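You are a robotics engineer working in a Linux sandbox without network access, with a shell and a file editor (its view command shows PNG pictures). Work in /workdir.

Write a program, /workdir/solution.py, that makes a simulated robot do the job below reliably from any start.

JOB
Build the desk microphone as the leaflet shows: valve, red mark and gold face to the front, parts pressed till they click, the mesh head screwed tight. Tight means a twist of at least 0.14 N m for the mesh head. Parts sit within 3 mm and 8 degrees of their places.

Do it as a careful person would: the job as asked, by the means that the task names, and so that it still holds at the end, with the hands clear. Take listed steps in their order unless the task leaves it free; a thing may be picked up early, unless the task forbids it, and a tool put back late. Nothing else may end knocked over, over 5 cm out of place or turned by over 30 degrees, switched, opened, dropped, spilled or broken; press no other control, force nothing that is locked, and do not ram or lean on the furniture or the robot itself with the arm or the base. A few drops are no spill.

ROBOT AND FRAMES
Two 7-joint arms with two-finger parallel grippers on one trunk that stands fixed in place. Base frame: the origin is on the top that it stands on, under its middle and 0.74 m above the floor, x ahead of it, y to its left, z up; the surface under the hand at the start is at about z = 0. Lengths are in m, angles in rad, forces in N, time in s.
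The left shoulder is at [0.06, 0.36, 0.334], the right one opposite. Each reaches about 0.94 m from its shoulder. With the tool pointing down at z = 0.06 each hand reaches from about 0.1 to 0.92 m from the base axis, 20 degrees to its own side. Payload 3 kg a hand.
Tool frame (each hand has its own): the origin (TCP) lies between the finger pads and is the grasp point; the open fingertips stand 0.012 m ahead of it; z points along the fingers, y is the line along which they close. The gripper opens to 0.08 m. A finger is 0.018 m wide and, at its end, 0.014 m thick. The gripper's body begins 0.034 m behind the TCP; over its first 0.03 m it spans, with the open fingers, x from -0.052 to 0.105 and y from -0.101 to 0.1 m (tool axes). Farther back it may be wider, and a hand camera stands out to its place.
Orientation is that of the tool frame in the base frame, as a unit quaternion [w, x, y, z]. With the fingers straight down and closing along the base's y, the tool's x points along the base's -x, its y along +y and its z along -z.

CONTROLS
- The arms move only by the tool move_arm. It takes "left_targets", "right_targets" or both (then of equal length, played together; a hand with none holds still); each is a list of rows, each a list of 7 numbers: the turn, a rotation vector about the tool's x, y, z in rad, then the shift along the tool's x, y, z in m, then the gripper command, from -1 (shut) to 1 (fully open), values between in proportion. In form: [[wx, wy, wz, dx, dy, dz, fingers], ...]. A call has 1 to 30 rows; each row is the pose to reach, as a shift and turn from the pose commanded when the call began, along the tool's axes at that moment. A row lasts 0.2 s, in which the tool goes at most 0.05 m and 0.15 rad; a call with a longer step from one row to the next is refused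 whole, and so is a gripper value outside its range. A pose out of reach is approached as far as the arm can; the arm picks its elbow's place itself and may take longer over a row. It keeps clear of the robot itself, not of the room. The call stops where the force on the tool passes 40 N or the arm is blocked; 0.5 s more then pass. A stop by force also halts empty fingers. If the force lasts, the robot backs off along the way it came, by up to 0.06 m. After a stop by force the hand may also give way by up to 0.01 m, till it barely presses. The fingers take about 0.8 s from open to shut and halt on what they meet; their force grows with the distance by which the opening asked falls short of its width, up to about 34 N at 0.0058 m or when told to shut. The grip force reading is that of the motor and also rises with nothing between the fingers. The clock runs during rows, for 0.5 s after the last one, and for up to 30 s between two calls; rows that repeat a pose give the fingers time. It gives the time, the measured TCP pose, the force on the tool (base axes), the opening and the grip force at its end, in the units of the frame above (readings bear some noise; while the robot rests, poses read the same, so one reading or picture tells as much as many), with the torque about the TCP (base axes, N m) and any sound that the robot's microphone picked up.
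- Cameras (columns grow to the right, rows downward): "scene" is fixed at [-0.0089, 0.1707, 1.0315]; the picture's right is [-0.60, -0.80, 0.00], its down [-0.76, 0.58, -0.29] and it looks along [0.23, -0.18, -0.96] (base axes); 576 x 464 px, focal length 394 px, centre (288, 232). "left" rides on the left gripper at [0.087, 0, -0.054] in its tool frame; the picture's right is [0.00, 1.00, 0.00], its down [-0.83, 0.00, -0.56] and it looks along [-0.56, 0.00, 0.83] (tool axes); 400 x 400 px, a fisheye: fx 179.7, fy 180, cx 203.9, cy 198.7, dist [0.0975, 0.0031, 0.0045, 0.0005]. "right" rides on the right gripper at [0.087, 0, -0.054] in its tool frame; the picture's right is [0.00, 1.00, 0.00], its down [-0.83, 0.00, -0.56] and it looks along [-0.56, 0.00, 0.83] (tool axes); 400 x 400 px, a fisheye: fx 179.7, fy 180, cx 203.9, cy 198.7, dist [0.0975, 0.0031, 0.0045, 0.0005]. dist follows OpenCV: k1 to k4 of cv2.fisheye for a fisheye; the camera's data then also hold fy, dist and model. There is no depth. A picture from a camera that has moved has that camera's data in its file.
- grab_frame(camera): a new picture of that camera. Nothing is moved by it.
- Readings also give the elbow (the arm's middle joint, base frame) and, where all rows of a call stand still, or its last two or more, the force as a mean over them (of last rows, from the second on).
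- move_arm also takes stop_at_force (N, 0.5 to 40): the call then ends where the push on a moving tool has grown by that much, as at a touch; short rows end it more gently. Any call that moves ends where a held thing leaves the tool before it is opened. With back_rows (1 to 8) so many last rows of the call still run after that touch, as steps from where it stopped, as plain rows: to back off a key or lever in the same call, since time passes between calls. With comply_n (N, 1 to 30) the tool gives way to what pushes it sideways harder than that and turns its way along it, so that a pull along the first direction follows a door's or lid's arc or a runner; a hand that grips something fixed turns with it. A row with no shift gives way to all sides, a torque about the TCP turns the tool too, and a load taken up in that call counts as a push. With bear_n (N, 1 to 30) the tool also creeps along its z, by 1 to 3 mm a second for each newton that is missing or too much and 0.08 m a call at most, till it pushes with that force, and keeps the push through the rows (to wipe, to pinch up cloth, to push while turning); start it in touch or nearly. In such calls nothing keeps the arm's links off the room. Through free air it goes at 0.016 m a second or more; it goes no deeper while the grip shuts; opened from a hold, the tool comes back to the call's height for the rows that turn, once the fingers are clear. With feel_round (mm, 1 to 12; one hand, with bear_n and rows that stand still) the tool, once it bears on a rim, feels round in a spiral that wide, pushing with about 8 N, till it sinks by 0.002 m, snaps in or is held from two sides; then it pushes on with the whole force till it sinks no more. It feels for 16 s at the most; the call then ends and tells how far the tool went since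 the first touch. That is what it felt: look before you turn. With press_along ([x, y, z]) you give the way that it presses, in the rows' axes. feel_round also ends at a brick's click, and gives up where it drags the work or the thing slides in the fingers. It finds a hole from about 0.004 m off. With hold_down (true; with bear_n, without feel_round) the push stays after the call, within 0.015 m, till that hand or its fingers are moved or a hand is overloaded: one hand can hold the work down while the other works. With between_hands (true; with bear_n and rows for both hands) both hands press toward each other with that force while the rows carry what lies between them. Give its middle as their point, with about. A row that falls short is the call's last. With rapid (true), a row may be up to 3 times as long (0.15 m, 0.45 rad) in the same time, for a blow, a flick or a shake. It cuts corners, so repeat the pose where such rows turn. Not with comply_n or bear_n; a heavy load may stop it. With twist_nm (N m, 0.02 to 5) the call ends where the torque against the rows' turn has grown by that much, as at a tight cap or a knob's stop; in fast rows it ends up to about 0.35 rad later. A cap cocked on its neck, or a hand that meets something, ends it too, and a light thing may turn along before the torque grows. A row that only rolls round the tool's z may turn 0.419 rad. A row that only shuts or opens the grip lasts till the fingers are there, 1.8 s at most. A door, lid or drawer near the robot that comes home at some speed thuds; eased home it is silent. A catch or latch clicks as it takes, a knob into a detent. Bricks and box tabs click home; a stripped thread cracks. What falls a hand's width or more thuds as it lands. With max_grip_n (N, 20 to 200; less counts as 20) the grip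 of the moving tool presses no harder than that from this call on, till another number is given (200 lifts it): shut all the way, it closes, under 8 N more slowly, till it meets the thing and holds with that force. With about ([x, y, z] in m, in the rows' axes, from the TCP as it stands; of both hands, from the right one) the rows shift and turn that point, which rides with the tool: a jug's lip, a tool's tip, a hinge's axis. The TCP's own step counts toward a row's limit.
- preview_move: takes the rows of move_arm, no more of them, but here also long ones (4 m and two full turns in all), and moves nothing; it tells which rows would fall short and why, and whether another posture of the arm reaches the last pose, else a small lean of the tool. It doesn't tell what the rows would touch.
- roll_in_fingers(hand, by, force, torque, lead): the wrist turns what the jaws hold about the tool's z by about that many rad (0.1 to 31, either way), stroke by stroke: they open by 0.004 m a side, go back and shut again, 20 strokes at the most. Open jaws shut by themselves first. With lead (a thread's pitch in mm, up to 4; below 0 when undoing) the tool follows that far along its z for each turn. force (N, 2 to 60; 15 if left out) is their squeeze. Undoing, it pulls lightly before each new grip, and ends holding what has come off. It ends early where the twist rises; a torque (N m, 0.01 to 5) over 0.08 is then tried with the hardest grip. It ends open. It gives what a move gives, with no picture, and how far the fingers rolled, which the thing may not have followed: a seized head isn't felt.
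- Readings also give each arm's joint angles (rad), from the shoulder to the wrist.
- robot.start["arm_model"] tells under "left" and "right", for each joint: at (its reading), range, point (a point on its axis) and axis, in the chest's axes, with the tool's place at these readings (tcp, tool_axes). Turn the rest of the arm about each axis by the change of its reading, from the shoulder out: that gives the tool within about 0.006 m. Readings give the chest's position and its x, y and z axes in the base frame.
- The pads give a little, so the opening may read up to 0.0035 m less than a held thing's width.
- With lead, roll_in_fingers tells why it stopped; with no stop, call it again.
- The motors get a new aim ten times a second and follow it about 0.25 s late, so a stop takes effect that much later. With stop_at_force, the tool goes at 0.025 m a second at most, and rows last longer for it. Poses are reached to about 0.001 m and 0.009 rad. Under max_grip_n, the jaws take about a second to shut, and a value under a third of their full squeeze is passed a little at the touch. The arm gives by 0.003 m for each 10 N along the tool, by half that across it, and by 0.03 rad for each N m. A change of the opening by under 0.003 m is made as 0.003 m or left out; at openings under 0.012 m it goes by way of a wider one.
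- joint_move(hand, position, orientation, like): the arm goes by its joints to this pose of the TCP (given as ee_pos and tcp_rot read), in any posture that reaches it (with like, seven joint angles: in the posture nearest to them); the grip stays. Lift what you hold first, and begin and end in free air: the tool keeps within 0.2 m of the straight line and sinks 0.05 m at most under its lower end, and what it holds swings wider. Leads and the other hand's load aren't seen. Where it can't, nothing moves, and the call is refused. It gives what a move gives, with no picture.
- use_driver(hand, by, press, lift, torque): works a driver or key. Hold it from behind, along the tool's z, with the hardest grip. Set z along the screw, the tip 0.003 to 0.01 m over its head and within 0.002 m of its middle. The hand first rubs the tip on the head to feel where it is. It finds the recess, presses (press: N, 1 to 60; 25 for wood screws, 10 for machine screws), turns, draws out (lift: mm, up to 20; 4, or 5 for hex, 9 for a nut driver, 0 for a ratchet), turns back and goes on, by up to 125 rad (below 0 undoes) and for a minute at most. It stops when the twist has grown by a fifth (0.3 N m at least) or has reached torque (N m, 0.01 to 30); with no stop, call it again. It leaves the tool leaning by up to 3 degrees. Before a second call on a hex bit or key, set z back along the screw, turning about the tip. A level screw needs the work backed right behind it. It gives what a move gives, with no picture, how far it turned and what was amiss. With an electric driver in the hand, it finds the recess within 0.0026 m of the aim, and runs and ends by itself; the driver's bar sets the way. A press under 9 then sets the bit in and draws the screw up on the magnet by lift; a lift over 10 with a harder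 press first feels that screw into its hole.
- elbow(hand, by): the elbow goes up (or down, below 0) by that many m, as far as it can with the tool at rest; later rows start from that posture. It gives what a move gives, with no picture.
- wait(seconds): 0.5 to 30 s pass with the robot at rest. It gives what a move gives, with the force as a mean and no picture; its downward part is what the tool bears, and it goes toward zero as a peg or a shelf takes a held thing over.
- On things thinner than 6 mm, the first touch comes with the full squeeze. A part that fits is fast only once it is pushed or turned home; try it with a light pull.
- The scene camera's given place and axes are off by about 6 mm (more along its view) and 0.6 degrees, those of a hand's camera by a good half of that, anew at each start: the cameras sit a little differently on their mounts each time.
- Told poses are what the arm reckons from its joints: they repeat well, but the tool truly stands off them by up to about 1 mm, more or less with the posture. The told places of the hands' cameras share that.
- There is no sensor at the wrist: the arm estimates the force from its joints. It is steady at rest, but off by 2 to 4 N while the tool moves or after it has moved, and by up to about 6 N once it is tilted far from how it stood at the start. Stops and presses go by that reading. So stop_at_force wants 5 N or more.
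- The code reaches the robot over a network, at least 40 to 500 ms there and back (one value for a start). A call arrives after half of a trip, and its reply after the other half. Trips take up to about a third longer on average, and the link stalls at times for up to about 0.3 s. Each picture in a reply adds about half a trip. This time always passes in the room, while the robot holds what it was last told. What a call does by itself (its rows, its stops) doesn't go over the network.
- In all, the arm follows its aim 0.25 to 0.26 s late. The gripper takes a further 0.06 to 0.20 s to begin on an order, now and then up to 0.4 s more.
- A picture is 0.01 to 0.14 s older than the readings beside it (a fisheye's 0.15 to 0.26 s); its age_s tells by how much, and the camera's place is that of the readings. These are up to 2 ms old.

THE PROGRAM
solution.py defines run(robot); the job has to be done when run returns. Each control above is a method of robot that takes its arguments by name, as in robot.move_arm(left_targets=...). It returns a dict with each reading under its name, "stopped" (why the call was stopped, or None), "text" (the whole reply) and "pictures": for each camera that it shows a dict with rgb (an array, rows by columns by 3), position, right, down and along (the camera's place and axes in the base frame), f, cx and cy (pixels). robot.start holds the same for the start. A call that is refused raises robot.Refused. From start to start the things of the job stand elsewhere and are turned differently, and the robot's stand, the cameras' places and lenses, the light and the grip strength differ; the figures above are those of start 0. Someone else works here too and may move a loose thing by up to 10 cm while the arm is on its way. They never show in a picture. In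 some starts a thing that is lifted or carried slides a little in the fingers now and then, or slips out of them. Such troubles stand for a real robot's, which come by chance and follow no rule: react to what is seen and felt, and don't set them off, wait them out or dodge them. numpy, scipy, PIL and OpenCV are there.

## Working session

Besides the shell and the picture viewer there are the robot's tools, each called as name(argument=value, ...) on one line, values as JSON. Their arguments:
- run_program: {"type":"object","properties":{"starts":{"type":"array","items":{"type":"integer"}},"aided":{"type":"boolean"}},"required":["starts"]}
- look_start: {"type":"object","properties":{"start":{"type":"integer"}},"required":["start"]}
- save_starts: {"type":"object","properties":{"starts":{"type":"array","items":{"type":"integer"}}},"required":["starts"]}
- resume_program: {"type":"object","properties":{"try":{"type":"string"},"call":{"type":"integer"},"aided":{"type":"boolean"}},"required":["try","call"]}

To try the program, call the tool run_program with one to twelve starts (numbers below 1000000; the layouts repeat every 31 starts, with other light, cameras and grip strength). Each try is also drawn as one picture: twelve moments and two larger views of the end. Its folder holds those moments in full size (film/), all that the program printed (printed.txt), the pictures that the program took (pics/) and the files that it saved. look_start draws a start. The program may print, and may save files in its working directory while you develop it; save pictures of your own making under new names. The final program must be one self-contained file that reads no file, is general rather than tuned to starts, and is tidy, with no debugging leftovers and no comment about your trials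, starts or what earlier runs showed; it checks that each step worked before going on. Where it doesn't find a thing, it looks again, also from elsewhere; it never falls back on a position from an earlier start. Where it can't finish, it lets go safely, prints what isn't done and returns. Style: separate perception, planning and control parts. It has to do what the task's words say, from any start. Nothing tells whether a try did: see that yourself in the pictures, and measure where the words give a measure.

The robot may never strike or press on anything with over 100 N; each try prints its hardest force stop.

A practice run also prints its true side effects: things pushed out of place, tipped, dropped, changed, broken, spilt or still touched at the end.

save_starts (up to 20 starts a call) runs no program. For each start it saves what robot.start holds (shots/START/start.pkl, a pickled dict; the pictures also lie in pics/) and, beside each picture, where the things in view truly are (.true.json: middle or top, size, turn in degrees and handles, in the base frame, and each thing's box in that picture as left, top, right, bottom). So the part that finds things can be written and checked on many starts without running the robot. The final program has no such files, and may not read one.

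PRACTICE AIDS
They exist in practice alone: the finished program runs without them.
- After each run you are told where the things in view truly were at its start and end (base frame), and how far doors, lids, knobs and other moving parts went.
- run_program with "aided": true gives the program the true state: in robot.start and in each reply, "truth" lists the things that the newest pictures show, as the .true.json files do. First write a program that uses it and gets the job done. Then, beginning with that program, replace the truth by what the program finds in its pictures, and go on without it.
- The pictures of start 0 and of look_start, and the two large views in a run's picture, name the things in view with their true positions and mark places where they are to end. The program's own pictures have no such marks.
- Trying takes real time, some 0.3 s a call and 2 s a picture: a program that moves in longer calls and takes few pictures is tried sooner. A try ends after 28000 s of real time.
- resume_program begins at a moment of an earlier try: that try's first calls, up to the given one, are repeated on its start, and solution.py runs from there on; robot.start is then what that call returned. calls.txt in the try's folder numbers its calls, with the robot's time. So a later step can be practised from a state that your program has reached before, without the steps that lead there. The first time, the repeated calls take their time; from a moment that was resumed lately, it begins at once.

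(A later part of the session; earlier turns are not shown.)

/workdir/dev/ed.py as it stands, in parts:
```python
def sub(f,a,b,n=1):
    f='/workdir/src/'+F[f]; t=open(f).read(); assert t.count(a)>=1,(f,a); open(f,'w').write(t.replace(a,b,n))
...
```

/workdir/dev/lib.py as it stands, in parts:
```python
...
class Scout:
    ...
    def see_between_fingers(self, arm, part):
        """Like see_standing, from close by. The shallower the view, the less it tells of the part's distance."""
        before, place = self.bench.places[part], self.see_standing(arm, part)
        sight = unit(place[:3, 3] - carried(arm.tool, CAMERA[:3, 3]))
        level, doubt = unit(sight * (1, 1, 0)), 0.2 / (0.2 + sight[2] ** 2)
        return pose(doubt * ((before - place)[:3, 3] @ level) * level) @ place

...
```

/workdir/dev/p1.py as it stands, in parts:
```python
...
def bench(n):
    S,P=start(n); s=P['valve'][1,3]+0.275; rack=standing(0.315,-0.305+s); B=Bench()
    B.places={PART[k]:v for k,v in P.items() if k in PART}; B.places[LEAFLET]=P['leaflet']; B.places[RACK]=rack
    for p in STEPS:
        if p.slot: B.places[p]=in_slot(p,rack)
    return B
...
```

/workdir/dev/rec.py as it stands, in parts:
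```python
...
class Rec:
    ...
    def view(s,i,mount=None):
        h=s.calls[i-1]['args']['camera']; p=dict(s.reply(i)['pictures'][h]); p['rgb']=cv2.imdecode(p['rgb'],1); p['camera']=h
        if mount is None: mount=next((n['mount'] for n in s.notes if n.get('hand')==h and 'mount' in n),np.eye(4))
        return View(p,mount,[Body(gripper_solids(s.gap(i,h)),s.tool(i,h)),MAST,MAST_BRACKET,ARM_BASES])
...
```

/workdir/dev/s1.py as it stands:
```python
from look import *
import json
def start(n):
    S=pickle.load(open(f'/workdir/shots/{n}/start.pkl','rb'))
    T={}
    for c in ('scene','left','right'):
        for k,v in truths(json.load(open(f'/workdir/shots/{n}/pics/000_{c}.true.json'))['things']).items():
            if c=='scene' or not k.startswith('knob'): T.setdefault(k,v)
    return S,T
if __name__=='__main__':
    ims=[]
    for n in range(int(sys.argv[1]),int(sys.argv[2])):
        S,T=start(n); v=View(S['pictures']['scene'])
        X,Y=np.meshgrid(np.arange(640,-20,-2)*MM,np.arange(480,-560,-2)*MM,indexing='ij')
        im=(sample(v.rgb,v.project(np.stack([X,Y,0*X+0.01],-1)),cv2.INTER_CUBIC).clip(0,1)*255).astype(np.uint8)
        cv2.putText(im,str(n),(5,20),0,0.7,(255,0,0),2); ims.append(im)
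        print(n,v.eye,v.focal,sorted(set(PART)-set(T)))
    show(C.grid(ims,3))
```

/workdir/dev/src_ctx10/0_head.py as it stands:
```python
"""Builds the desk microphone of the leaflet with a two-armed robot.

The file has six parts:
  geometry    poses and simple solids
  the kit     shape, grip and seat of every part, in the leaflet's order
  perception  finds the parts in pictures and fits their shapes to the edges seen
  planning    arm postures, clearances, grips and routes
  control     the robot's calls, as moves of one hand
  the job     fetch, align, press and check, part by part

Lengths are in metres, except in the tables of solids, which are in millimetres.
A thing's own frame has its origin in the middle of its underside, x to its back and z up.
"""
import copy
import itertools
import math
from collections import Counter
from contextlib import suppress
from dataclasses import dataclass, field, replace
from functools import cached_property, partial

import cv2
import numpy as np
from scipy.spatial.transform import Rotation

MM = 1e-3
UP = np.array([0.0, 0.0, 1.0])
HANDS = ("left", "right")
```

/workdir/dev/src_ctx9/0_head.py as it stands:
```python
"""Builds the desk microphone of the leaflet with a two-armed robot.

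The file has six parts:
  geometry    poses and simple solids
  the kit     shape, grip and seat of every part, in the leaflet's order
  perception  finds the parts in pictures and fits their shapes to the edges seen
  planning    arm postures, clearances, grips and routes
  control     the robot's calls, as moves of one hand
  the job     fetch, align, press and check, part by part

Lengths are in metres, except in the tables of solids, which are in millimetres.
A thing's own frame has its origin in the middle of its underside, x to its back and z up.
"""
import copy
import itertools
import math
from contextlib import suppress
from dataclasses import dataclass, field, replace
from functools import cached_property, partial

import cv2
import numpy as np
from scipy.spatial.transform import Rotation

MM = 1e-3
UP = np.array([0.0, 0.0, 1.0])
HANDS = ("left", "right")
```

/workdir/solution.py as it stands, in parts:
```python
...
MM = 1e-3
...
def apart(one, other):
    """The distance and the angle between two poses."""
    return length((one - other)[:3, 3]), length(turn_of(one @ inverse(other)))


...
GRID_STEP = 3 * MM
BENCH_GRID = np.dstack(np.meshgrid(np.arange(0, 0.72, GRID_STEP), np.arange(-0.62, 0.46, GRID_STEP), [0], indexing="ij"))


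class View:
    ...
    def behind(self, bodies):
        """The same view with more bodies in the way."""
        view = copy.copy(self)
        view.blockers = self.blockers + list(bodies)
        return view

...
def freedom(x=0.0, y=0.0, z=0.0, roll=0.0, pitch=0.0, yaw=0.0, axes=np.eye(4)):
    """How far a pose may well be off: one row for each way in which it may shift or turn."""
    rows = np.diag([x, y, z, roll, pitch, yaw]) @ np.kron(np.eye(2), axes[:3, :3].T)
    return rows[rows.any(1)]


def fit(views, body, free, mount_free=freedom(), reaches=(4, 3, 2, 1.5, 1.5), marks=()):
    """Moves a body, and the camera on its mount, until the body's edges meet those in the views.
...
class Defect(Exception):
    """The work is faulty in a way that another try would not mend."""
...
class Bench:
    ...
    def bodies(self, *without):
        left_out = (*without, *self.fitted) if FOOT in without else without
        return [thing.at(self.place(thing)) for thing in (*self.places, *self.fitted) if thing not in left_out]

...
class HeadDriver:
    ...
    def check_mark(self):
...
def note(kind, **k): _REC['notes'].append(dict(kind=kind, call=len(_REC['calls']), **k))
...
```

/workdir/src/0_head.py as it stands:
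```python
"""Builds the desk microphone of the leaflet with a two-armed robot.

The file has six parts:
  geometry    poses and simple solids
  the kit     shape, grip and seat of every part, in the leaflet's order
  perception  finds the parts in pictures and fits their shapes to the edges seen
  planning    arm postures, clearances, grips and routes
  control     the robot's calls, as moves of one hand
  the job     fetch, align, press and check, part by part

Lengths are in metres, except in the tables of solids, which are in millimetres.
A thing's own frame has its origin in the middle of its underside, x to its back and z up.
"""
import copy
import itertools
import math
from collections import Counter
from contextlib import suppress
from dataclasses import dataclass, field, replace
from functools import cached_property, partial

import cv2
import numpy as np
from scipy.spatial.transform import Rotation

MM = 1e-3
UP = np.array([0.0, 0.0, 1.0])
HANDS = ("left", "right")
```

```bash
cd /workdir; sed -n 330,680p src/6_job.py
```

```text
    def see_load(self, arm, view, margin):
        """Notes where the held part sits in the fingers. Returns whether that is about where it was gripped.

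        A slide counts as seen if it suits the view better by the margin.
        """
        part = self.bench.held
        note('load', part=part.name, hand=arm.hand, mount=arm.mount, held=arm.load.pose)  #DEV
        log('   TRUE SLIDE', true_slide(arm, part))  #DEV
        found = fit_held(view, arm.gripped, arm.tool)
        slid = found if part.slot else fit_slid(view, arm.gripped, arm.tool)
        log('   held', found.pose @ inverse(arm.gripped.pose), found.support, 'slid', inverse(found.pose) @ slid.pose, slid.support)  #DEV
        shift, turn = apart(slid.pose, found.pose)
        margin *= 0.7 if shift > 8 * MM else 1
        has_slid = slid.support >= max(found.support + margin, 0.55) and (shift > 2.5 * MM or turn > 0.09)
        if has_slid or found.support >= 0.35:
            arm.load = part.at(slid.pose if has_slid else found.pose)
        if part is PLATE:
            arm.load = PLATE.at(inverse(arm.tool) @ best_turn([view], PLATE, arm.tool @ arm.load.pose))
        return bool(part.slot) or not has_slid and found.support >= 0.5 - margin

    def see_seat(self, arm, part, view):
        """Where the held part is to end, by a view of the foot and of the part that takes it."""
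        view = view.behind([part.at(arm.tool @ arm.load.pose)])
        self.check_things(view, FOOT)
        seat = self.bench.seat(part)
        if part.base:
            base = part.base.at(self.bench.place(part.base))
            found = fit([view.behind(self.bench.bodies(part.base))], base, freedom(0.6 * MM, 0.6 * MM), reaches=(3, 2, 1.5))
            log('   base', part.base.name, pose((found.pose - base.pose)[:3, 3]), found.support, found.count)  #DEV
            if found.support >= 0.5:
                seat = pose((found.pose - base.pose)[:3, 3]) @ seat
        return seat

    def see_fitted(self, arm, part):
        """Whether a part sits in its place on the microphone, as far as a fresh look shows."""
        view = arm.look().behind(self.bench.bodies(part))
        place = self.bench.place(part)
        found = fit([view], part.at(place), freedom(1 * MM, 1 * MM, 2 * MM, yaw=0.03 * part.keyed))
        log('after', inverse(self.bench.seat(part)) @ found.pose, found.support, found.count)  #DEV
        note('after', part=part.name, hand=arm.hand, mount=arm.mount, place=place)  #DEV
        return found.count < 30 or found.support >= 0.35 and length((found.pose - place)[:3, 3]) < 3 * MM


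class Fitter:
    """Takes one part at a time and presses it home."""

    FIRM, HARDEST = 13, 30  # presses: for a part without a latch, and the most for one with (N)
    HEAD_DROP = 2.5 * MM  # the head is let go just above its thread, where it centres itself
    AWKWARD = 6           # a transfer that costs more is split in two if that is easier

    def __init__(self, scout):
        self.scout, self.pilot, self.bench = scout, scout.pilot, scout.bench
        self.arms = scout.arms
        self.arm = self.hold = self.source = None  # of the part that is held
        self.badly_held = False
        self.slides = Counter()                    # how often each part has seemed to slide

    def install(self, part):
        """One try at fitting a part, from wherever the last try ended."""
        if self.arm and not self.holds_on():
            self.note_fall()
        self.scout.locate_missing()
        if self.badly_held:
            self.put_down()
        for _ in range(3):
            if lying := self.bench.lying(part):
                self.stand_up(lying)
                self.scout.locate_missing()
        if not self.arm:
            self.fetch(part)
        self.set_in(part)

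    def note_fall(self):
        part = self.bench.held.itself
        self.bench.last_seen[part] = self.arm.tool[:3, 3]
        self.bench.fell.add(part)
        self.let_go(0)

    # ---- taking

    def transfer(self, part, holds, source, targets):
        """The best way to take a part at source and set it at one of the targets."""
        def spaces(arm, hold):
            taking = self.pilot.free_space(arm, pick_opening(hold))
            return taking, self.pilot.free_space(arm, release_opening(hold), part)

        return cheapest(plan_transfer(part, hold, source, targets, [spaces(arm, hold) for arm in self.arms.values()])
                        for hold in holds)

    def fetch(self, part):
        """Picks a part up for setting it in; out of a tight corner, by way of a free spot on the bench."""
        if part not in self.bench.places:
            raise Trouble(f"the {part.name} does not stand upright")
        source, seat = self.bench.places[part], self.bench.seat(part)
        plan = self.transfer(part, [part.hold], source, [seat])
        if plan.cost > self.AWKWARD and not part.slot:
            for spot in parking_spots(self.bench.obstacles(part), 3):
                parking = standing(*spot, yaw_of(seat))
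                detour = self.transfer(part, [part.hold, *part.spare_holds], source, [parking])
                if (detour.cost + 3 < plan.cost
                        and self.transfer(part, [part.hold], parking, [seat]).cost < self.AWKWARD):
                    self.pick(part, detour)
                    self.put_down([parking])
                    plan = self.transfer(part, [part.hold], parking, [seat])
                    break
        self.pick(part, plan)

    def righting(self, lying, source, spots):
        """The best way to stand up a part that lies at source. It is let go as straight as the hand allows."""
        plan = Transfer()
        for share in (0.2, 0.45, 0.7):
            if plan.cost > 1.5 * self.AWKWARD:
                plan = cheapest([plan, self.transfer(lying, [lying.hold], source, righted(lying, spots, share))])
        return plan

    def stand_up(self, lying):
        """Stands a fallen part on a free spot. One that lies awkwardly for that is only laid there for now."""
        source, spots = self.bench.places[lying], parking_spots(self.bench.obstacles(lying), 3)
        plan = self.righting(lying, source, spots)
        log('righting', float(plan.cost))  #DEV
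        if plan.cost > 2 * self.AWKWARD:
            laid = [standing(*spot, yaw) for spot in spots for yaw in np.radians(np.arange(0, 360, 45))]
            detours = [self.transfer(lying, [lying.hold, *lying.spare_holds], source, [place]) for place in laid]
            plan = next((detour for detour in sorted(detours, key=lambda detour: detour.cost)
                         if detour.cost + 6 < plan.cost
                         and self.righting(lying, detour.target, spots).cost < 2 * self.AWKWARD), plan)
        self.pick(lying, plan)
        self.put_down([plan.target])
        self.bench.lose(lying)

    def pick(self, part, plan):
        if plan.hand is None:
            if not part.slot:
                self.bench.lose(part)
            raise Trouble(f"neither hand can get at the {part.name}")
        log('plan', part.name, plan.hand, 'cost', float(plan.cost), 'pitch %.0f' % -math.degrees(math.asin(plan.take.low[2, 0])), plan.take.posture.round(1), 'slack %.0f' % (plan.take.slack * 1000))  #DEV
        arm, opening = self.arms[plan.hand], pick_opening(plan.hold)
        grip = inverse(self.bench.places[part]) @ plan.take.low
        arm.fingers(opening)
        if part.slot and plan.hold.flat:
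            self.scout.see_face(arm, part)
        self.pilot.approach(arm, plan.take)
        low = self.scout.see_standing(arm, part) @ grip
        if best_stroke(self.pilot.free_space(arm, opening), low, plan.take.height, least=-0.005).posture is None:
            raise Trouble(f"the {part.name} has to be taken another way")
        try:
            self.grasp(arm, part, plan.hold, grip, low)
        except Trouble:
            arm.fingers(opening)
            arm.move(raised(low, plan.take.height), 0.08)
            raise
        arm.rise(0.02, 0.04) or arm.move(raised(low, plan.take.height), 0.1)
        self.check_grip()

    def grasp(self, arm, part, hold, grip, low):
        if stopped := arm.move(raised(low, 0.03), 0.08) or arm.move(low, 0.025, stop_at_force=10):
            log('stop', stopped[:60])  #DEV
            arm.barred.append(low)
            if not part.slot:
                self.bench.lose(part)
            raise Trouble(f"the fingers did not get down to the {part.name}")
        place = self.scout.see_between_fingers(arm, part)
        error = inverse(place @ grip) @ arm.tool
        log('at grip', error)  #DEV
        if length(error[:3, 3]) > 0.8 * MM or hold.flat and length(turn_of(error)) > 0.025:
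            arm.move(place @ grip @ inverse(arm.tool) @ arm.aim, 0.02)
        held = inverse(arm.tool) @ place
        if hold.flat:
            point = np.array(hold.point) * MM
            held = pose(carried(held, point), turn_of(inverse(grip))) @ pose(-point)
        held[1, 3] -= carried(held, np.array(hold.point) * MM)[1]
        fake_slide(arm, part)  #DEV
        arm.fingers(0, max_grip_n=200)
        log('gripped', 'gap %.1f' % (arm.gap * 1000), arm.reading('finger_force'), arm.reading('wrist_force'))  #DEV
        if not self.gap_fits(arm, hold):
            raise Trouble(f"the fingers missed the {part.name}")
        self.arm, self.hold, self.source = arm, hold, self.bench.places.pop(part)
        arm.load = arm.gripped = part.at(held)
        self.bench.held = part
        arm.look(); note('gripped', part=part.name, hand=arm.hand, mount=arm.mount, held=held); true_slide(arm, part, True)  #DEV

    @staticmethod
    def gap_fits(arm, hold):
        return max(0.4, hold.width - 5) < arm.gap / MM < hold.width + 2

    def holds_on(self):
        return self.gap_fits(self.arm, self.hold)

    def check_hold(self):
        if not self.holds_on():
            raise Trouble(f"the {self.bench.held.name} slipped out of the fingers")

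    def check_grip(self):
        """Sees that the part is still held as it was gripped. Returns the view."""
        self.check_hold()
        view = self.arm.look()
        self.check_hold()
        if not self.scout.see_load(self.arm, view, margin=0.2 + 0.06 * self.slides[self.bench.held]):
            self.slides[self.bench.held] += 1
            self.take_anew("has slid in the fingers")
        return view

    def take_anew(self, reason):
        self.badly_held = True
        raise Trouble(f"the {self.bench.held.name} {reason}")

    # ---- setting down

    def stroke_to(self, target):
        arm, part = self.arm, self.bench.held
        space = self.pilot.free_space(arm, release_opening(self.hold))
        return plan_setting(part, arm.load.pose, target, space, arm.joints)

    def put_down(self, places=()):
        """Stands the held part at one of the places, or else where it came from."""
        arm, part = self.arm, self.bench.held
        spots = [] if part.slot else self.free_spots()
        strokes = map(self.stroke_to, [*places, self.source, *spots])
        if not (stroke := next((stroke for stroke in strokes if stroke.posture is not None), None)):
            raise Trouble(f"there is no place to put the {part.name} down")
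        self.pilot.approach(arm, stroke)
        self.check_hold()
        stood, view = stroke.low @ arm.load.pose, arm.look()
        self.scout.see_load(arm, view, margin=0.12 if self.badly_held else 0.2)
        self.scout.check_things(view.behind([part.at(arm.tool @ arm.load.pose)]))
        low = stood @ inverse(arm.load.pose)
        if not part.slot:
            self.touch_down(low)
        elif not self.lower(part, low):
            self.probe(part, low)
        self.bench.places[part] = stood
        if self.badly_held:
            self.bench.fell.add(part.itself)
        self.let_go(stroke.height)

    def free_spots(self):
        return [standing(*spot, yaw_of(self.source)) for spot in parking_spots(self.bench.obstacles(), 5)]

    def touch_down(self, low):
        """Lowers the held part until the bench bears it, however far it may have slid."""
        arm = self.arm
        if not arm.move(raised(low, 0.028), 0.025, stop_at_force=6):
            arm.move(raised(low, -0.01), 0.01, stop_at_force=6)
        log('down %.1f' % (self.height_over(low) * 1000))  #DEV

    def give_up(self):
        """Gets rid of a part that is still held: back to its place if that can be done, else onto the bench."""
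        with suppress(Trouble):
            if self.arm and self.holds_on():
                persist(self.put_down, tries=2)
        if self.arm and self.holds_on():
            with suppress(Trouble):
                self.pilot.approach(self.arm, cheapest(map(self.stroke_to, self.free_spots())))
            self.arm.rise(-self.arm.tool[2, 3], 0.02, stop_at_force=6)
        if self.arm:
            self.let_go(0.08)

    def set_in(self, part):
        arm, rig = self.arm, self.arm.rig
        stroke = self.stroke_to(self.bench.seat(part))
        if stroke.posture is None or self.hold is not part.hold:
            self.take_anew("has to be taken another way")
        self.pilot.approach(arm, stroke)
        due = self.bench.latches + part.clicks
        try:
            home = self.line_up(part, stroke.low)
            if part is HEAD:
                self.cap(raised(home, self.HEAD_DROP))
            else:
                if not self.lower(part, home):
                    home = self.gauge(part, home) if part.slot else home
                    self.probe(part, home)
                self.fasten(part, home, due)
        except Trouble:
            arm.rise(stroke.low[2, 3] + stroke.height - arm.aim[2, 3], 0.03, stop_at_force=25)
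            raise
        self.bench.fitted[part] = inverse(self.bench.places[FOOT]) @ self.bench.seat(part)
        self.bench.latches = max(due, rig.latched)
        self.let_go(stroke.height + 0.01)
        if rig.latched < due and part is not HEAD or not self.scout.see_fitted(arm, part):
            raise Defect(f"the {part.name} did not stay in its place")

    def line_up(self, part, home):
        """Brings the held part just over its seat. Returns the tool pose at which it is home."""
        arm = self.arm
        for height in (0.004, 0.003):
            yaw = yaw_of(home @ arm.load.pose)
            seat = self.scout.see_seat(arm, part, self.check_grip())
            home = (seat if part.keyed else standing(*seat[:2, 3], yaw, seat[2, 3])) @ inverse(arm.load.pose)
            if arm.settle(raised(home, part.entry * MM + height), 0.025, stop_at_force=10):
                log('early %.1f' % (self.height_over(home) * 1000), arm.reading('wrist_force'))  #DEV
                if self.height_over(home) > (part.entry + 6) * MM and not part.slot:
                    self.take_anew("touches too early")
        log('before', inverse(raised(home, part.entry * MM + height)) @ arm.tool)  #DEV
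        return home

    def height_over(self, home):
        return self.arm.tool[2, 3] - home[2, 3]

    def lower(self, part, home):
        """Lowers the held part until something bears it. Returns whether it is then in its place."""
        arm, snug = self.arm, part.snug * MM
        for _ in range(6):
            stopped = None
            for level, speed in ((0.008, 0.015), (-0.005, 0.008)):
                if not stopped and arm.aim[2, 3] > home[2, 3] + level:
                    stopped = arm.rise(home[2, 3] + level - arm.aim[2, 3], speed, stop_at_force=6)
            touch = self.height_over(home)
            log('touch %.1f' % (touch * 1000), arm.reading('wrist_force'), (arm.tool - home)[:2, 3] * 1000)  #DEV
            if stopped == FELL_SHORT:
                arm.barred.append(home)
                raise Trouble(stopped)
            if touch > snug:
                arm.push(7)
                arm.push(4)
                log('borne %.1f' % (self.height_over(home) * 1000), arm.reading('wrist_force'), (arm.tool - home)[:2, 3] * 1000)  #DEV
                arm.ease()
            if not snug < self.height_over(home) < touch - 1.5 * MM:
                break
        return self.height_over(home) <= snug or arm.rig.latched > self.bench.latches

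    def gauge(self, part, home):
        """Feels beside the hole how far a part has slid, which the camera misses edge on. Returns its true home."""
        arm = self.arm
        top = raised(home, part.entry * MM + min(self.height_over(home) + 3 * MM, HOVER))
        for above in (top, top @ pose((0, 3.5 * MM, 0))):
            arm.move(above, 0.025)
        arm.move(raised(arm.aim, home[2, 3] + (part.entry - 1) * MM - top[2, 3]), 0.008, stop_at_force=6)
        slide = self.height_over(home) - part.entry * MM
        log('gauge %.1f' % (slide * 1000), arm.reading('wrist_force'))  #DEV
        if slide < 2.5 * MM:
            return home
        arm.load = arm.gripped = part.at(inverse(raised(home, slide)) @ home @ arm.load.pose)
        return raised(home, slide)

    def probe(self, part, home):
        """Gets the held part down into its place, trying ever farther aside while it meets a rim."""
        axes = np.column_stack([unit(np.cross(home[:3, 1], UP)), home[:3, 1]])
        for offset in probe_offsets(part):
            self.arm.rise(0.005, 0.02)
            self.arm.settle(raised(pose(axes @ offset) @ home, self.height_over(home)), 0.01)
            self.check_hold()
            if self.lower(part, home):
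                return
        self.badly_held = not part.slot
        raise Trouble(f"the {part.name} does not go in")

    def press(self, part, home, due):
        """Presses ever harder until the latch clicks; a part that has none is pressed down firmly."""
        arm, floor = self.arm, min(self.height_over(home) - 3 * MM, -2.5 * MM)
```

```bash
cd /workdir; sed -n 680,930p src/6_job.py
```

```text
        arm, floor = self.arm, min(self.height_over(home) - 3 * MM, -2.5 * MM)
        P = []  #DEV
        for step in (8, *[3] * 24):
            arm.push(step)
            P.append('%.1f:%.0f,%.0f,%.0f' % (self.height_over(home) * 1000, *arm.force))  #DEV
            pressed = arm.rig.latched >= due and (part.clicks or arm.force[2] >= self.FIRM)
            if pressed or arm.force[2] >= self.HARDEST or self.height_over(home) < floor:
                break
        log('press', *P)  #DEV
        arm.ease()

    def fasten(self, part, home, due):
        """Presses a part home and opens the fingers. Unless all latches then hold, it is gripped anew as it sits."""
        arm = self.arm
        for _ in range(3):
            self.press(part, home, due)
            arm.fingers(release_opening(self.hold), rows=3)
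            if arm.rig.latched >= due:
                return
            arm.rise(max(1.5 * MM - self.height_over(home), 0), 0.02)
            arm.fingers(0)
        self.badly_held = not part.slot
        raise Trouble(f"the {part.name} does not click")

    def cap(self, above_thread):
        """Lowers the head over the capsule without leaning on anything: a sideways push unlatches the plate."""
        for _ in range(3):
            if not self.arm.move(above_thread, 0.012, stop_at_force=6):
                return
            log('cap stop %.1f' % (self.height_over(above_thread) * 1000), self.arm.reading('wrist_force'))  #DEV
            if self.height_over(above_thread) < 2 * MM:
                return
        self.take_anew("does not go over the capsule")

    def let_go(self, rise):
        arm, opening = self.arm, release_opening(self.hold)
        if arm.opening != opening:
            arm.fingers(opening)
        arm.load = self.arm = self.hold = self.bench.held = None
        self.badly_held = False
        if rise:
            arm.rise(rise)


class HeadDriver:
    """Screws the head down, stroke by stroke.

    The plate under the head unlatches at a sideways push of a few newtons. So the fingers first feel for the
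    head's axis, close in two stages and only when they stand on it, and the robot listens after every step.
    """

    GRIP_HEIGHT = 34.5 * MM
    WIDE, NARROW = 0.07, 0.0575       # openings for coming down, and between grips
    GRIP_FORCE = 11                   # the fingers slip before the foot turns (N)
    GIVE = 0.15 * MM                  # of finger and microphone, for each newton that the grip's motor feels
    STEP = 0.16                       # rad
    FREE_RUN, LONGEST_RUN = 18.2, 30  # the head turns freely for at least and at most so long (rad)
    TIGHT = 0.19                      # N m, with a margin for the noise of the reading

    def __init__(self, scout):
        self.scout, self.pilot, self.bench = scout, scout.pilot, scout.bench
        self.turned = 0.0
        self.arm = self.span = None
        self.origin = None            # the tool on the head's axis, turned as it is for a grip
        self.width = None             # the opening at which both fingers just touch

    def tighten(self):
        self.scout.locate_missing()
        seat = self.bench.seat(HEAD)
        sweep = cheapest(plan_sweep(self.pilot.free_space(arm, self.WIDE), carried(seat, UP * self.GRIP_HEIGHT),
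                                    yaw_of(seat)) for arm in self.pilot.arms.values())
        if sweep.hand is None:
            raise Trouble("neither hand can turn the mesh head")
        log('sweep', sweep.hand, sweep.stroke.posture.round(1), sweep.span, inverse(seat) @ sweep.stroke.low)  #DEV
        self.arm = arm = self.pilot.arms[sweep.hand]
        arm.fingers(self.WIDE)
        self.pilot.approach(arm, sweep.stroke)
        self.scout.check_things(arm.look(), FOOT)
        self.origin, self.span = sweep.stroke.low.copy(), sweep.span
        self.origin[:2, 3] = self.bench.seat(HEAD)[:2, 3]
        try:
            if stopped := arm.move(self.origin, 0.025, stop_at_force=8):
                raise Trouble(f"the fingers did not get round the mesh head: {brief(stopped)}")
            self.feel_axis()
            self.screw()
            self.check_mark()
        finally:
            arm.fingers(self.WIDE)
            arm.rise(sweep.stroke.height)

    @property
    def popped(self):
        return self.arm.rig.latched < self.bench.latches

    @property
    def off_axis(self):
        """Where the tool stands from the head's axis, along and across its fingers as they are turned for a grip."""
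        return (inverse(self.origin) @ self.arm.tool)[:2, 3]

    def tool_at(self, angle, along=0.0, down=0.0):
        return self.origin @ pose(turn=(0, 0, angle)) @ pose((along, 0, down))

    def spin(self, angle, **offsets):
        """Turns the tool about the head's axis by the last joint alone."""
        turn = angle - turn_of(inverse(self.origin) @ self.arm.tool)[2]
        stopped = self.arm.swing(spun(self.arm.hand, self.arm.joints, turn), self.tool_at(angle, **offsets))
        if stopped and "left the tool" not in stopped:
            raise Trouble(f"the hand does not turn: {brief(stopped)}")

    def touch(self, angle, side):
        """Moves the open hand sideways till a finger meets the head. Returns how far off the axis that was."""
        arm, start = self.arm, self.tool_at(angle)
        for shift in np.arange(0.7, 7, 0.35) * MM:
            arm.move(start @ pose((0, side * shift, 0)), 0.01)
            if (push := arm.reading("finger_force")) > 0.55:
                reached = (inverse(start) @ arm.tool)[1, 3]
                note('touch', shift=shift, reached=reached, push=push)  #DEV
                arm.move(start, 0.01)
                return reached - side * push * self.GIVE
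        raise Trouble("the fingers do not feel the mesh head")

    def feel_axis(self):
        """Finds the head's axis and width by touching it from four sides."""
        directions, middles, plays = [], [], []
        self.arm.fingers(self.NARROW + 4 * MM)
        self.arm.fingers(self.NARROW)
        for angle in (self.span, 0):
            self.spin(angle)
            ends = [self.touch(angle, side) for side in (1, -1)]
            directions.append(self.tool_at(angle)[:2, 1])
            middles.append(np.mean(ends))
            plays.append(ends[0] - ends[1])
        log('axis', np.linalg.solve(directions, middles) * 1000, 'plays', np.array(plays) * 1000, [n['push'] for n in _REC['notes'] if n['kind'] == 'touch'][-4:])  #DEV
        if abs(plays[0] - plays[1]) > 1.5 * MM or not 1.5 * MM < np.mean(plays) < 7 * MM:
            raise Trouble("the fingers' touches on the mesh head do not agree")
        self.origin[:2, 3] += np.linalg.solve(directions, middles)
        self.width = self.NARROW - np.mean(plays) - 0.6 * MM
        self.relatch()

    def line_up(self):
        """Turns the open hand back for a grip, and shakes its joints loose till it stands midway round the head."""
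        self.spin(0)
        for tolerance in np.linspace(0.35, 0.7, 12) * MM:
            if abs(error := self.off_axis[1]) < tolerance:
                return
            note('nudge', error=error)  #DEV
            aim = self.arm.aim @ pose((0, -0.3 * error, 0))
            self.arm.play([aim @ pose(turn=(0, 0, turn)) for turn in (0.06, 0.12, 0.06, 0)])
        raise Trouble("the hand does not settle on the mesh head's axis")

    def grip(self):
        self.line_up()
        self.arm.fingers(self.width + 1.1 * MM, rows=3)
        self.arm.fingers(self.width - self.GRIP_FORCE / GRIP_STIFFNESS - 0.1 * MM, rows=2)
        excess = self.arm.reading("finger_force") - self.GRIP_FORCE
        self.width += 0.3 * np.clip(excess, -4, 4) / GRIP_STIFFNESS

    def relatch(self):
        """A plate that has come unlatched takes again when it is set straight and let go."""
        for _ in range(3):
            if self.popped:
                self.grip()
                self.spin(0, down=2 * MM)
                self.arm.fingers(self.NARROW, rows=8)
        if self.popped:
            raise Defect("the head plate came unlatched")

    def screw(self):
        """Runs the head down in long strokes, then feels for the tight spot in short ones."""
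        twists = [0.0, 0.0]
        while np.mean(twists[-2:]) < self.TIGHT or min(twists[-2:]) < 0.8 * self.TIGHT:
            if self.turned > self.LONGEST_RUN:
                raise Defect("the mesh head does not get tight")
            angle = 0.1 if twists[-1] >= 0.09 else np.clip(self.FREE_RUN - self.turned, 0.2, self.span)
            twists.append(self.stroke(angle))

    def stroke(self, angle):
        """Grips, turns and lets go. Returns the twist that the head bore at the end."""
        arm = self.arm
        self.grip()
        along = self.off_axis[0]
        p0 = self.off_axis * 1000; track = [np.zeros(2)]  #DEV
        reached, step = 0.0, angle / math.ceil(angle / self.STEP - 0.01)
        while reached < angle - step / 2 and not self.popped:
            reached += step
            self.spin(reached, along=along, down=0.6 * MM + reached * HEAD_LEAD)
            track.append((inverse(self.tool_at(reached, along)) @ arm.tool)[:2, 3] * 1000)  #DEV
        if (popped := self.popped) and reached:
            reached -= step / 2
            self.spin(reached, along=along, down=2 * MM)
        self.turned += reached
        borne = arm.reading("moment")[2]
        f1 = arm.reading("finger_force")  #DEV
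        arm.fingers(self.NARROW, rows=3)
        note('stroke', angle=angle, turned=self.turned, F=f1, twist=borne - arm.reading("moment")[2], p0=p0, track=np.abs(track).max(), truth=truth_of(arm.rig, 'mesh head', 'head plate', 'microphone foot'))  #DEV
        if popped:
            self.relatch()
            self.feel_axis()
            return 0.0
        return borne - arm.reading("moment")[2]

    def check_mark(self):
        self.spin(0)
        view = self.arm.look().behind(self.bench.bodies(PLATE))
        place = self.bench.place(PLATE)
        turned = best_turn([view], PLATE, place)
        S = [n for n in _REC['notes'] if n['kind'] == 'stroke']; log('strokes', len(S), 'nudges', sum(n['kind'] == 'nudge' for n in _REC['notes']), 'max off %.1f' % max(n['track'] for n in S), ' '.join('%.1f:%.0fN:%.0f' % (n['turned'], n['F'], n['twist'] * 100) for n in S[-8:]), S[-1]['truth'])  #DEV
        log('mark', inverse(place) @ turned)  #DEV
        note('mark', hand=self.arm.hand, mount=self.arm.mount, place=place)  #DEV


def persist(step, *arguments, tries=8):
    """Tries a step until it goes without trouble."""
    for tries_left in reversed(range(tries)):
        try:
            return step(*arguments)
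        except Trouble as trouble:
            log('TROUBLE', trouble)  #DEV
            if not tries_left:
                raise
            print(f"Trying again: {trouble}.")


def run(robot):
    rig = Rig(robot)
    pilot = Pilot(rig, Bench())
    scout = Scout(pilot)
    fitter = Fitter(scout)
    steps = [("find the parts", scout.survey)]
    for part in STEPS:
        steps.append((f"fit the {part.name}", partial(fitter.install, part)))
        if part is HEAD:
            steps.append(("screw the mesh head tight", HeadDriver(scout).tighten))
    restore_state(rig, pilot.bench, steps)  #DEV
    try:
        while steps:
            log('-----', steps[0][0]); note_state(rig, pilot.bench, steps[0][0])  #DEV
            persist(steps[0][1])
            steps.pop(0)
        print("The microphone is built.")
    except (Trouble, Defect) as reason:
        log('GAVE UP', reason)  #DEV
        print(f"Stopped: {reason}. Not done: {', '.join(name for name, _ in steps)}.")
    fitter.give_up()
    for arm in rig.arms.values():
        with suppress(Trouble):
            persist(pilot.rest, arm, tries=3)
```

```bash
cd /workdir; ls runs | tail -5; ls runs/$(ls runs | tail -1) | head -20; cat dev/S; cat dev/L; grep -rh " mark " runs/*/log.txt 2>/dev/null | tail -50 | cut -c1-120
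```

```text
065_start132
065_start133
065_start134
065_start135
065_start136
calls.txt
film
film.png
log.txt
pics
printed.txt
rec.pkl
solution.py
#!/bin/bash
# short summary of runs matching a prefix
for d in /workdir/runs/$1*; do echo "== $(basename $d) $(tail -1 $d/log.txt | tr -s ' ')"; grep -E "FAKE|early|TROUBLE|GAVE|Traceback|Error|strokes| mark |heard: (pop|thud|crack)|REFUSED" $d/log.txt | sed 's/  */ /g; s/\[ /[/g; s/ \]/]/g' | cut -c1-${2:-170}
python - $d <<'PY'
import sys,re,numpy as np
part=''; out=[]
for l in open(sys.argv[1]+'/log.txt'):
    if '-----' in l: part=l.split('-----')[1].strip().split()[-1]
    m=re.search(r'TRUE SLIDE \[(.*)\] tilt (\S+)',l)
    if m:
        p=np.array(m[1].split(),float)
        if np.abs(p).max()>1.6 or float(m[2])>2: out.append(f'{l.split()[0]} {part} {p} t{m[2]}')
if out: print('SLIDES',*out,sep='; ')
PY
done
#!/bin/bash
cut -c1-${2:-175} /workdir/runs/$1/log.txt | sed 's/  */ /g; s/stop: stopped in row/STOP/; s/the force on the tool changed.*//; s/\[ /[/g; s/ \]/]/g'
570    0 mark [0. 0. 0.] [ 0.   0.  -7.5]
583    0 mark [ 0. -0.  0.] [ 0.   0.  -6.3]
304    0 mark [0. 0. 0.] [ 0.  0. -1.]
591    0 mark [0. 0. 0.] [ 0.   0.  -1.8]
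590    0 mark [0. 0. 0.] [ 0.  0. -2.]
576    0 mark [0. 0. 0.] [0.  0.  0.4]
575    0 mark [0. 0. 0.] [ 0.   0.  -2.2]
658    0 mark [-0. -0.  0.] [0.  0.  2.8]
647    0 mark [0. 0. 0.] [ 0.  0. -3.]
683    0 mark [0. 0. 0.] [ 0.   0.  -0.2]
626    0 mark [-0.  0.  0.] [ 0.   0.  -1.9]
623    0 mark [ 0. -0.  0.] [ 0.   0.  -0.1]
693    0 mark [0. 0. 0.] [ 0.   0.  -0.6]
745    0 mark [ 0. -0.  0.] [ 0.   0.  -0.3]
853    0 mark [0. 0. 0.] [0.  0.  0.8]
732    0 mark [ 0. -0.  0.] [ 0.   0.  -1.1]
704    0 mark [0. 0. 0.] [ 0.   0.  -2.2]
800    0 mark [-0.  0.  0.] [ 0.   0.  -2.5]
756    0 mark [-0.  0.  0.] [ 0.   0.  -0.8]
712    0 mark [-0.  0.  0.] [0.  0.  1.7]
776    0 mark [0. 0. 0.] [ 0.   0.  -3.3]
842    0 mark [0. 0. 0.] [ 0.   0.  -0.9]
757    0 mark [ 0. -0.  0.] [0. 0. 2.]
1068    0 mark [0. 0. 0.] [ 0.   0.  -2.6]
```

```bash
cd /workdir; cat dev/build.py; cat dev/hooks.py; cat dev/ed.py
```

```text
"build.py [dev|final]: dev/lib.py always; solution.py with or without the development lines"
import glob, sys
text = "\n\n".join(open(f).read().strip("\n") + "\n" for f in sorted(glob.glob('/workdir/src/*.py')))
open('/workdir/dev/lib.py', 'w').write(text + open('/workdir/dev/hooks.py').read())
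final = "".join(l for l in text.splitlines(True) if not l.rstrip().endswith("#DEV"))
if sys.argv[1:] == ['final']:
    open('/workdir/solution.py', 'w').write(final)
elif sys.argv[1:] == ['dev']:
    open('/workdir/solution.py', 'w').write(text + open('/workdir/dev/hooks.py').read())
print(final.count("\n"), "lines")


# ---- development only: recorder and log
import pickle as _pickle, time as _time, traceback as _tb
_REC = dict(calls=[], notes=[], log=[]); _TRUTH = {}
def ps(T): return '%s %s' % ((T[:3, 3] * 1000).round(1), np.degrees(turn_of(T)).round(1))
def log(*a):
    t = _REC['calls'][-1]['reply'].get('time', 0) if _REC['calls'] and _REC['calls'][-1].get('reply') else 0
    _REC['log'].append('%3d %4.0f ' % (len(_REC['calls']), t or 0) + ' '.join(ps(x) if np.shape(x) == (4, 4) else '%.2f' % x if isinstance(x, float) else str(x) for x in a))
def note(kind, **k): _REC['notes'].append(dict(kind=kind, call=len(_REC['calls']), **k))
def truth_of(rig, *names):
    return ' '.join('%s %s/%.0f/%s' % (t['name'][-5:], t['yaw'], t['foot_top_z'][0] * 1000, t.get('tilt')) for t in rig.readings.get('truth') or () if t['name'] in names)
def true_slide(arm, part, first=False):
    key = {'green board': 'board', 'left knob': 'knob', 'right knob': 'knob'}.get(part.name, part.name)
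    ts = [t for t in arm.rig.readings.get('truth') or () if t['name'].endswith(key)]
    if not ts: return None
    t = min(ts, key=lambda t: length(np.array(t['centre']) - arm.tool[:3, 3]))
    p = carried(inverse(arm.tool), np.array(t['centre'])) * 1000
    if first: _TRUTH['p'] = p
    return '%s tilt %s' % ((p - _TRUTH.get('p', p)).round(1), t.get('tilt'))
def note_state(rig, bench, step):
    note('state', step=step, places={t.name: p.tolist() for t, p in bench.places.items()}, fitted={t.name: p.tolist() for t, p in bench.fitted.items()},
         latched=rig.latched, arms={h: dict(mount=a.mount.tolist(), opening=a.opening) for h, a in rig.arms.items()})
def restore_state(rig, bench, steps):
    S = globals().get('STATE')
    if not S: return
    T = {t.name: t for t in [FOOT, RACK, LEAFLET, *STEPS]}
    bench.places.update({T[n]: np.array(p) for n, p in S['places'].items()}); bench.fitted.update({T[n]: np.array(p) for n, p in S['fitted'].items()})
    rig.latched = bench.latches = S["latched"]
    for h, a in rig.arms.items(): a.mount, a.opening = np.array(S['arms'][h]['mount']), S['arms'][h]['opening']
    while steps[0][0] != S['step']: steps.pop(0)
    if S.get('count'): del steps[S['count']:]
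def _pack(reply):
    r = dict(reply); r['pictures'] = {c: {**p, 'rgb': cv2.imencode('.png', np.asarray(p['rgb']))[1]} for c, p in (r.get('pictures') or {}).items()}
    return r
class _Proxy:
    def __init__(s, robot): s._r = robot; s.start = robot.start; s.Refused = robot.Refused; _REC['start'] = _pack(robot.start)
    def __getattr__(s, name):
        def call(**a):
            e = dict(name=name, args=a); _REC['calls'].append(e)
            try: r = getattr(s._r, name)(**a)
            except s.Refused as x:
                e['refused'] = str(x); log('REFUSED', name, x); raise
            e['reply'] = _pack(r)
            extra = [l[:150] for l in r['text'].split('\n') if l.startswith(('heard', 'the ', 'fingers rolled'))]
            if r.get('stopped'): extra.append('stop: ' + r['stopped'][:90])
            if extra: log('   ~', name, *extra)
            return r
        return call
_run = run
def run(robot):
    np.set_printoptions(precision=3, suppress=True, linewidth=170); t = _time.time()
    try: _run(_Proxy(robot))
    except Exception:
        log(_tb.format_exc()); print(_tb.format_exc()[-600:])
    finally:
        log('real %.0f s, cpu %.0f s' % (_time.time() - t, _time.process_time()))
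        _pickle.dump(_REC, open('rec.pkl', 'wb')); open('log.txt', 'w').write('\n'.join(_REC['log']) + '\n')
FAKE = 0; _FAKED = set()
def fake_slide(arm, part):
    lim = {RING: (4, 6), CAN: (20, 20), FRAME: (22, 20), SLEEVE: (22, 25), PLATE: (5, 5), HEAD: (24, 28), KNOBS[0]: (6, 10), KNOBS[1]: (6, 10)}.get(part)
    if not lim or part in _FAKED or not FAKE: return
    _FAKED.add(part); R = np.random.default_rng(int(abs(arm.tool[0, 3]) * 1e6))
    if R.random() > FAKE: return
    d, t = R.uniform(0.15, 1) * lim[0], R.uniform(-1, 1) * lim[1] * R.random() ** 0.5 * (R.random() < 0.6)
    log('FAKE slide', part.name, float(d), float(t)); arm.move(raised(arm.aim, d * MM) @ pose(turn=(0, math.radians(t), 0)), 0.03, stop_at_force=10)
DROP = 0; _DROPPED = set()
def fake_drop(pilot, arm, path):
    part = pilot.bench.held
    if not DROP or not arm.load or not path or part.slot or part.itself in _DROPPED or part.itself is not part: return path
    _DROPPED.add(part); R = np.random.default_rng(int(abs(arm.tool[0, 3]) * 1e6))
    if R.random() > DROP * (0.2 if part in (RING, FRAME, PLATE) else 1): return path
    a, b = arm.joints, path[0]; s = R.uniform(0.05, 0.75); arm.swing(a + s * (b - a))
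    way = (arm_frames(arm.hand, a + (s + 0.05) * (b - a))[TOOL] - arm.tool)[:3, 3]; v = R.uniform(0.01, 0.04); way = unit(way) * v
    T = [pose(way * k) @ arm.aim for k in (1, 2, 3)]; log('FAKE drop', part.name, 'from', arm.tool[:3, 3], 'speed', float(v * 5))
    arm.opening = arm.gap + 0.008; arm.play(T); arm.fingers(0); arm.rig.call('wait', seconds=1)
    log('FAKE fell', str([(t['centre'], t.get('tilt')) for t in arm.rig.readings.get('truth') or () if t['name'].endswith(part.name[-4:])]))
    raise Trouble('dropped')
def sub(f,a,b,n=1):
    f='/workdir/src/'+F[f]; t=open(f).read(); assert t.count(a)>=1,(f,a); open(f,'w').write(t.replace(a,b,n))
def span(f,a,b,new):
    f='/workdir/src/'+F[f]; t=open(f).read(); i=t.index(a); j=t.index(b,i) if b else len(t); open(f,'w').write(t[:i]+new+t[j:])
F={0:'0_head.py',1:'1_geometry.py',2:'2_kit.py',3:'3_perception.py',4:'4_planning.py',5:'5_control.py',6:'6_job.py'}
```

```bash
cd /workdir/dev; cp -r ../src src_ctx11; PYTHONPATH=. python - <<'E'
from ed import *
sub(6,"0.2 / (0.2 + sight[2] ** 2)","0.4 / (0.4 + sight[2] ** 2)")
sub(6,"""        note('mark', hand=self.arm.hand, mount=self.arm.mount, place=place)  #DEV
""","""        note('mark', hand=self.arm.hand, mount=self.arm.mount, place=place)  #DEV
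        if apart(turned, place)[1] > self.MARK_ASTRAY:
            raise Defect("the red mark has turned away from the front")
""")
sub(6,"""    TIGHT = 0.19                      # N m, with a margin for the noise of the reading
""","""    TIGHT = 0.19                      # N m, with a margin for the noise of the reading
    MARK_ASTRAY = math.radians(12)    # what is allowed, and what the picture may be off
""")
sub(6,"""    def check_mark(self):
""","""    def check_mark(self):
        \"\"\"Sees that the plate has not turned along with the head.\"\"\"
""")
sub(3,"""BENCH_GRID = np.dstack(np.meshgrid(np.arange(0, 0.72, GRID_STEP), np.arange(-0.62, 0.46, GRID_STEP), [0], indexing="ij"))""",
"""BENCH_GRID = np.dstack(np.meshgrid(np.arange(0, 0.72, GRID_STEP), np.arange(-0.62, 0.46, GRID_STEP), [0],
                                   indexing="ij"))""")
sub(6,"""            found = fit([view.behind(self.bench.bodies(part.base))], base, freedom(0.6 * MM, 0.6 * MM), reaches=(3, 2, 1.5))
""","""            view = view.behind(self.bench.bodies(part.base))
            found = fit([view], base, freedom(0.6 * MM, 0.6 * MM), reaches=(3, 2, 1.5))
""")
E
cd ..; python dev/build.py final; awk 'length>120{print FILENAME": "FNR": "length}' solution.py; python dev/build.py dev; cat dev/p1.py; time python dev/p1.py 4 13 16 25 2>&1 | tail -70 | cut -c1-200
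```

```text
2326 lines
2326 lines
"planner on the true layouts"
from s1 import *
import lib
from multiprocessing import Pool
def bench(n):
    S,P=start(n); s=P['valve'][1,3]+0.275; rack=standing(0.315,-0.305+s); B=Bench()
    B.places={PART[k]:v for k,v in P.items() if k in PART}; B.places[LEAFLET]=P['leaflet']; B.places[RACK]=rack
    for p in STEPS:
        if p.slot: B.places[p]=in_slot(p,rack)
    return B
def one(n):
    B=bench(n); out=[]; t=time.time(); obs=B.obstacles; places=B.places
    def spaces(part,hold): return [(Space(h,obs(),REST_POSTURE,pick_opening(hold)),Space(h,obs(part),REST_POSTURE,release_opening(hold))) for h in HANDS]
    def desc(b): return '%s%.0f c%.0f s%.0f'%(b.hand[0],-math.degrees(math.asin(b.take.low[2,0])),b.cost,b.take.slack*1000) if b.hand else 'NONE'
    for part in STEPS:
        seat=B.seat(part); nm=part.name.split()[-1][:4]
        best=plan_transfer(part,part.hold,places[part],[seat],spaces(part,part.hold))
        if best.cost>7: out.append(nm+':'+desc(best))
        if best.cost>7 and not part.slot:
            for spot in parking_spots(obs(part),1):
                T=standing(*spot,yaw_of(seat))
                b=cheapest(plan_transfer(part,h,places[part],[T],spaces(part,h)) for h in (part.hold,*part.spare_holds))
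                out.append('(park %s)'%desc(b))
        del places[part]; B.fitted[part]=pose(np.array(part.seat)*MM)
        if part is HEAD:
            sw=cheapest(plan_sweep(Space(h,obs(),REST_POSTURE,0.07),seat[:3,3]+UP*0.0345,yaw_of(seat)) for h in HANDS)
            if sw.span<1.2: out.append('sweep %.1f'%sw.span)
    return '%d %s'%(n,' '.join(out))
if __name__=='__main__':
    with Pool(2) as p: print(*p.map(one,list(map(int,sys.argv[1:])) or range(31)),sep='; ')
4 fram:l-55 c8 s1 (park l0 c2 s4); 13 plat:l30 c7 s1 (park l25 c4 s1); 16 ; 25 fram:NONE (park l10 c3 s4) plat:l25 c8 s0 (park l20 c3 s4)
real	0m54.345s
user	1m37.240s
sys	0m1.113s
```

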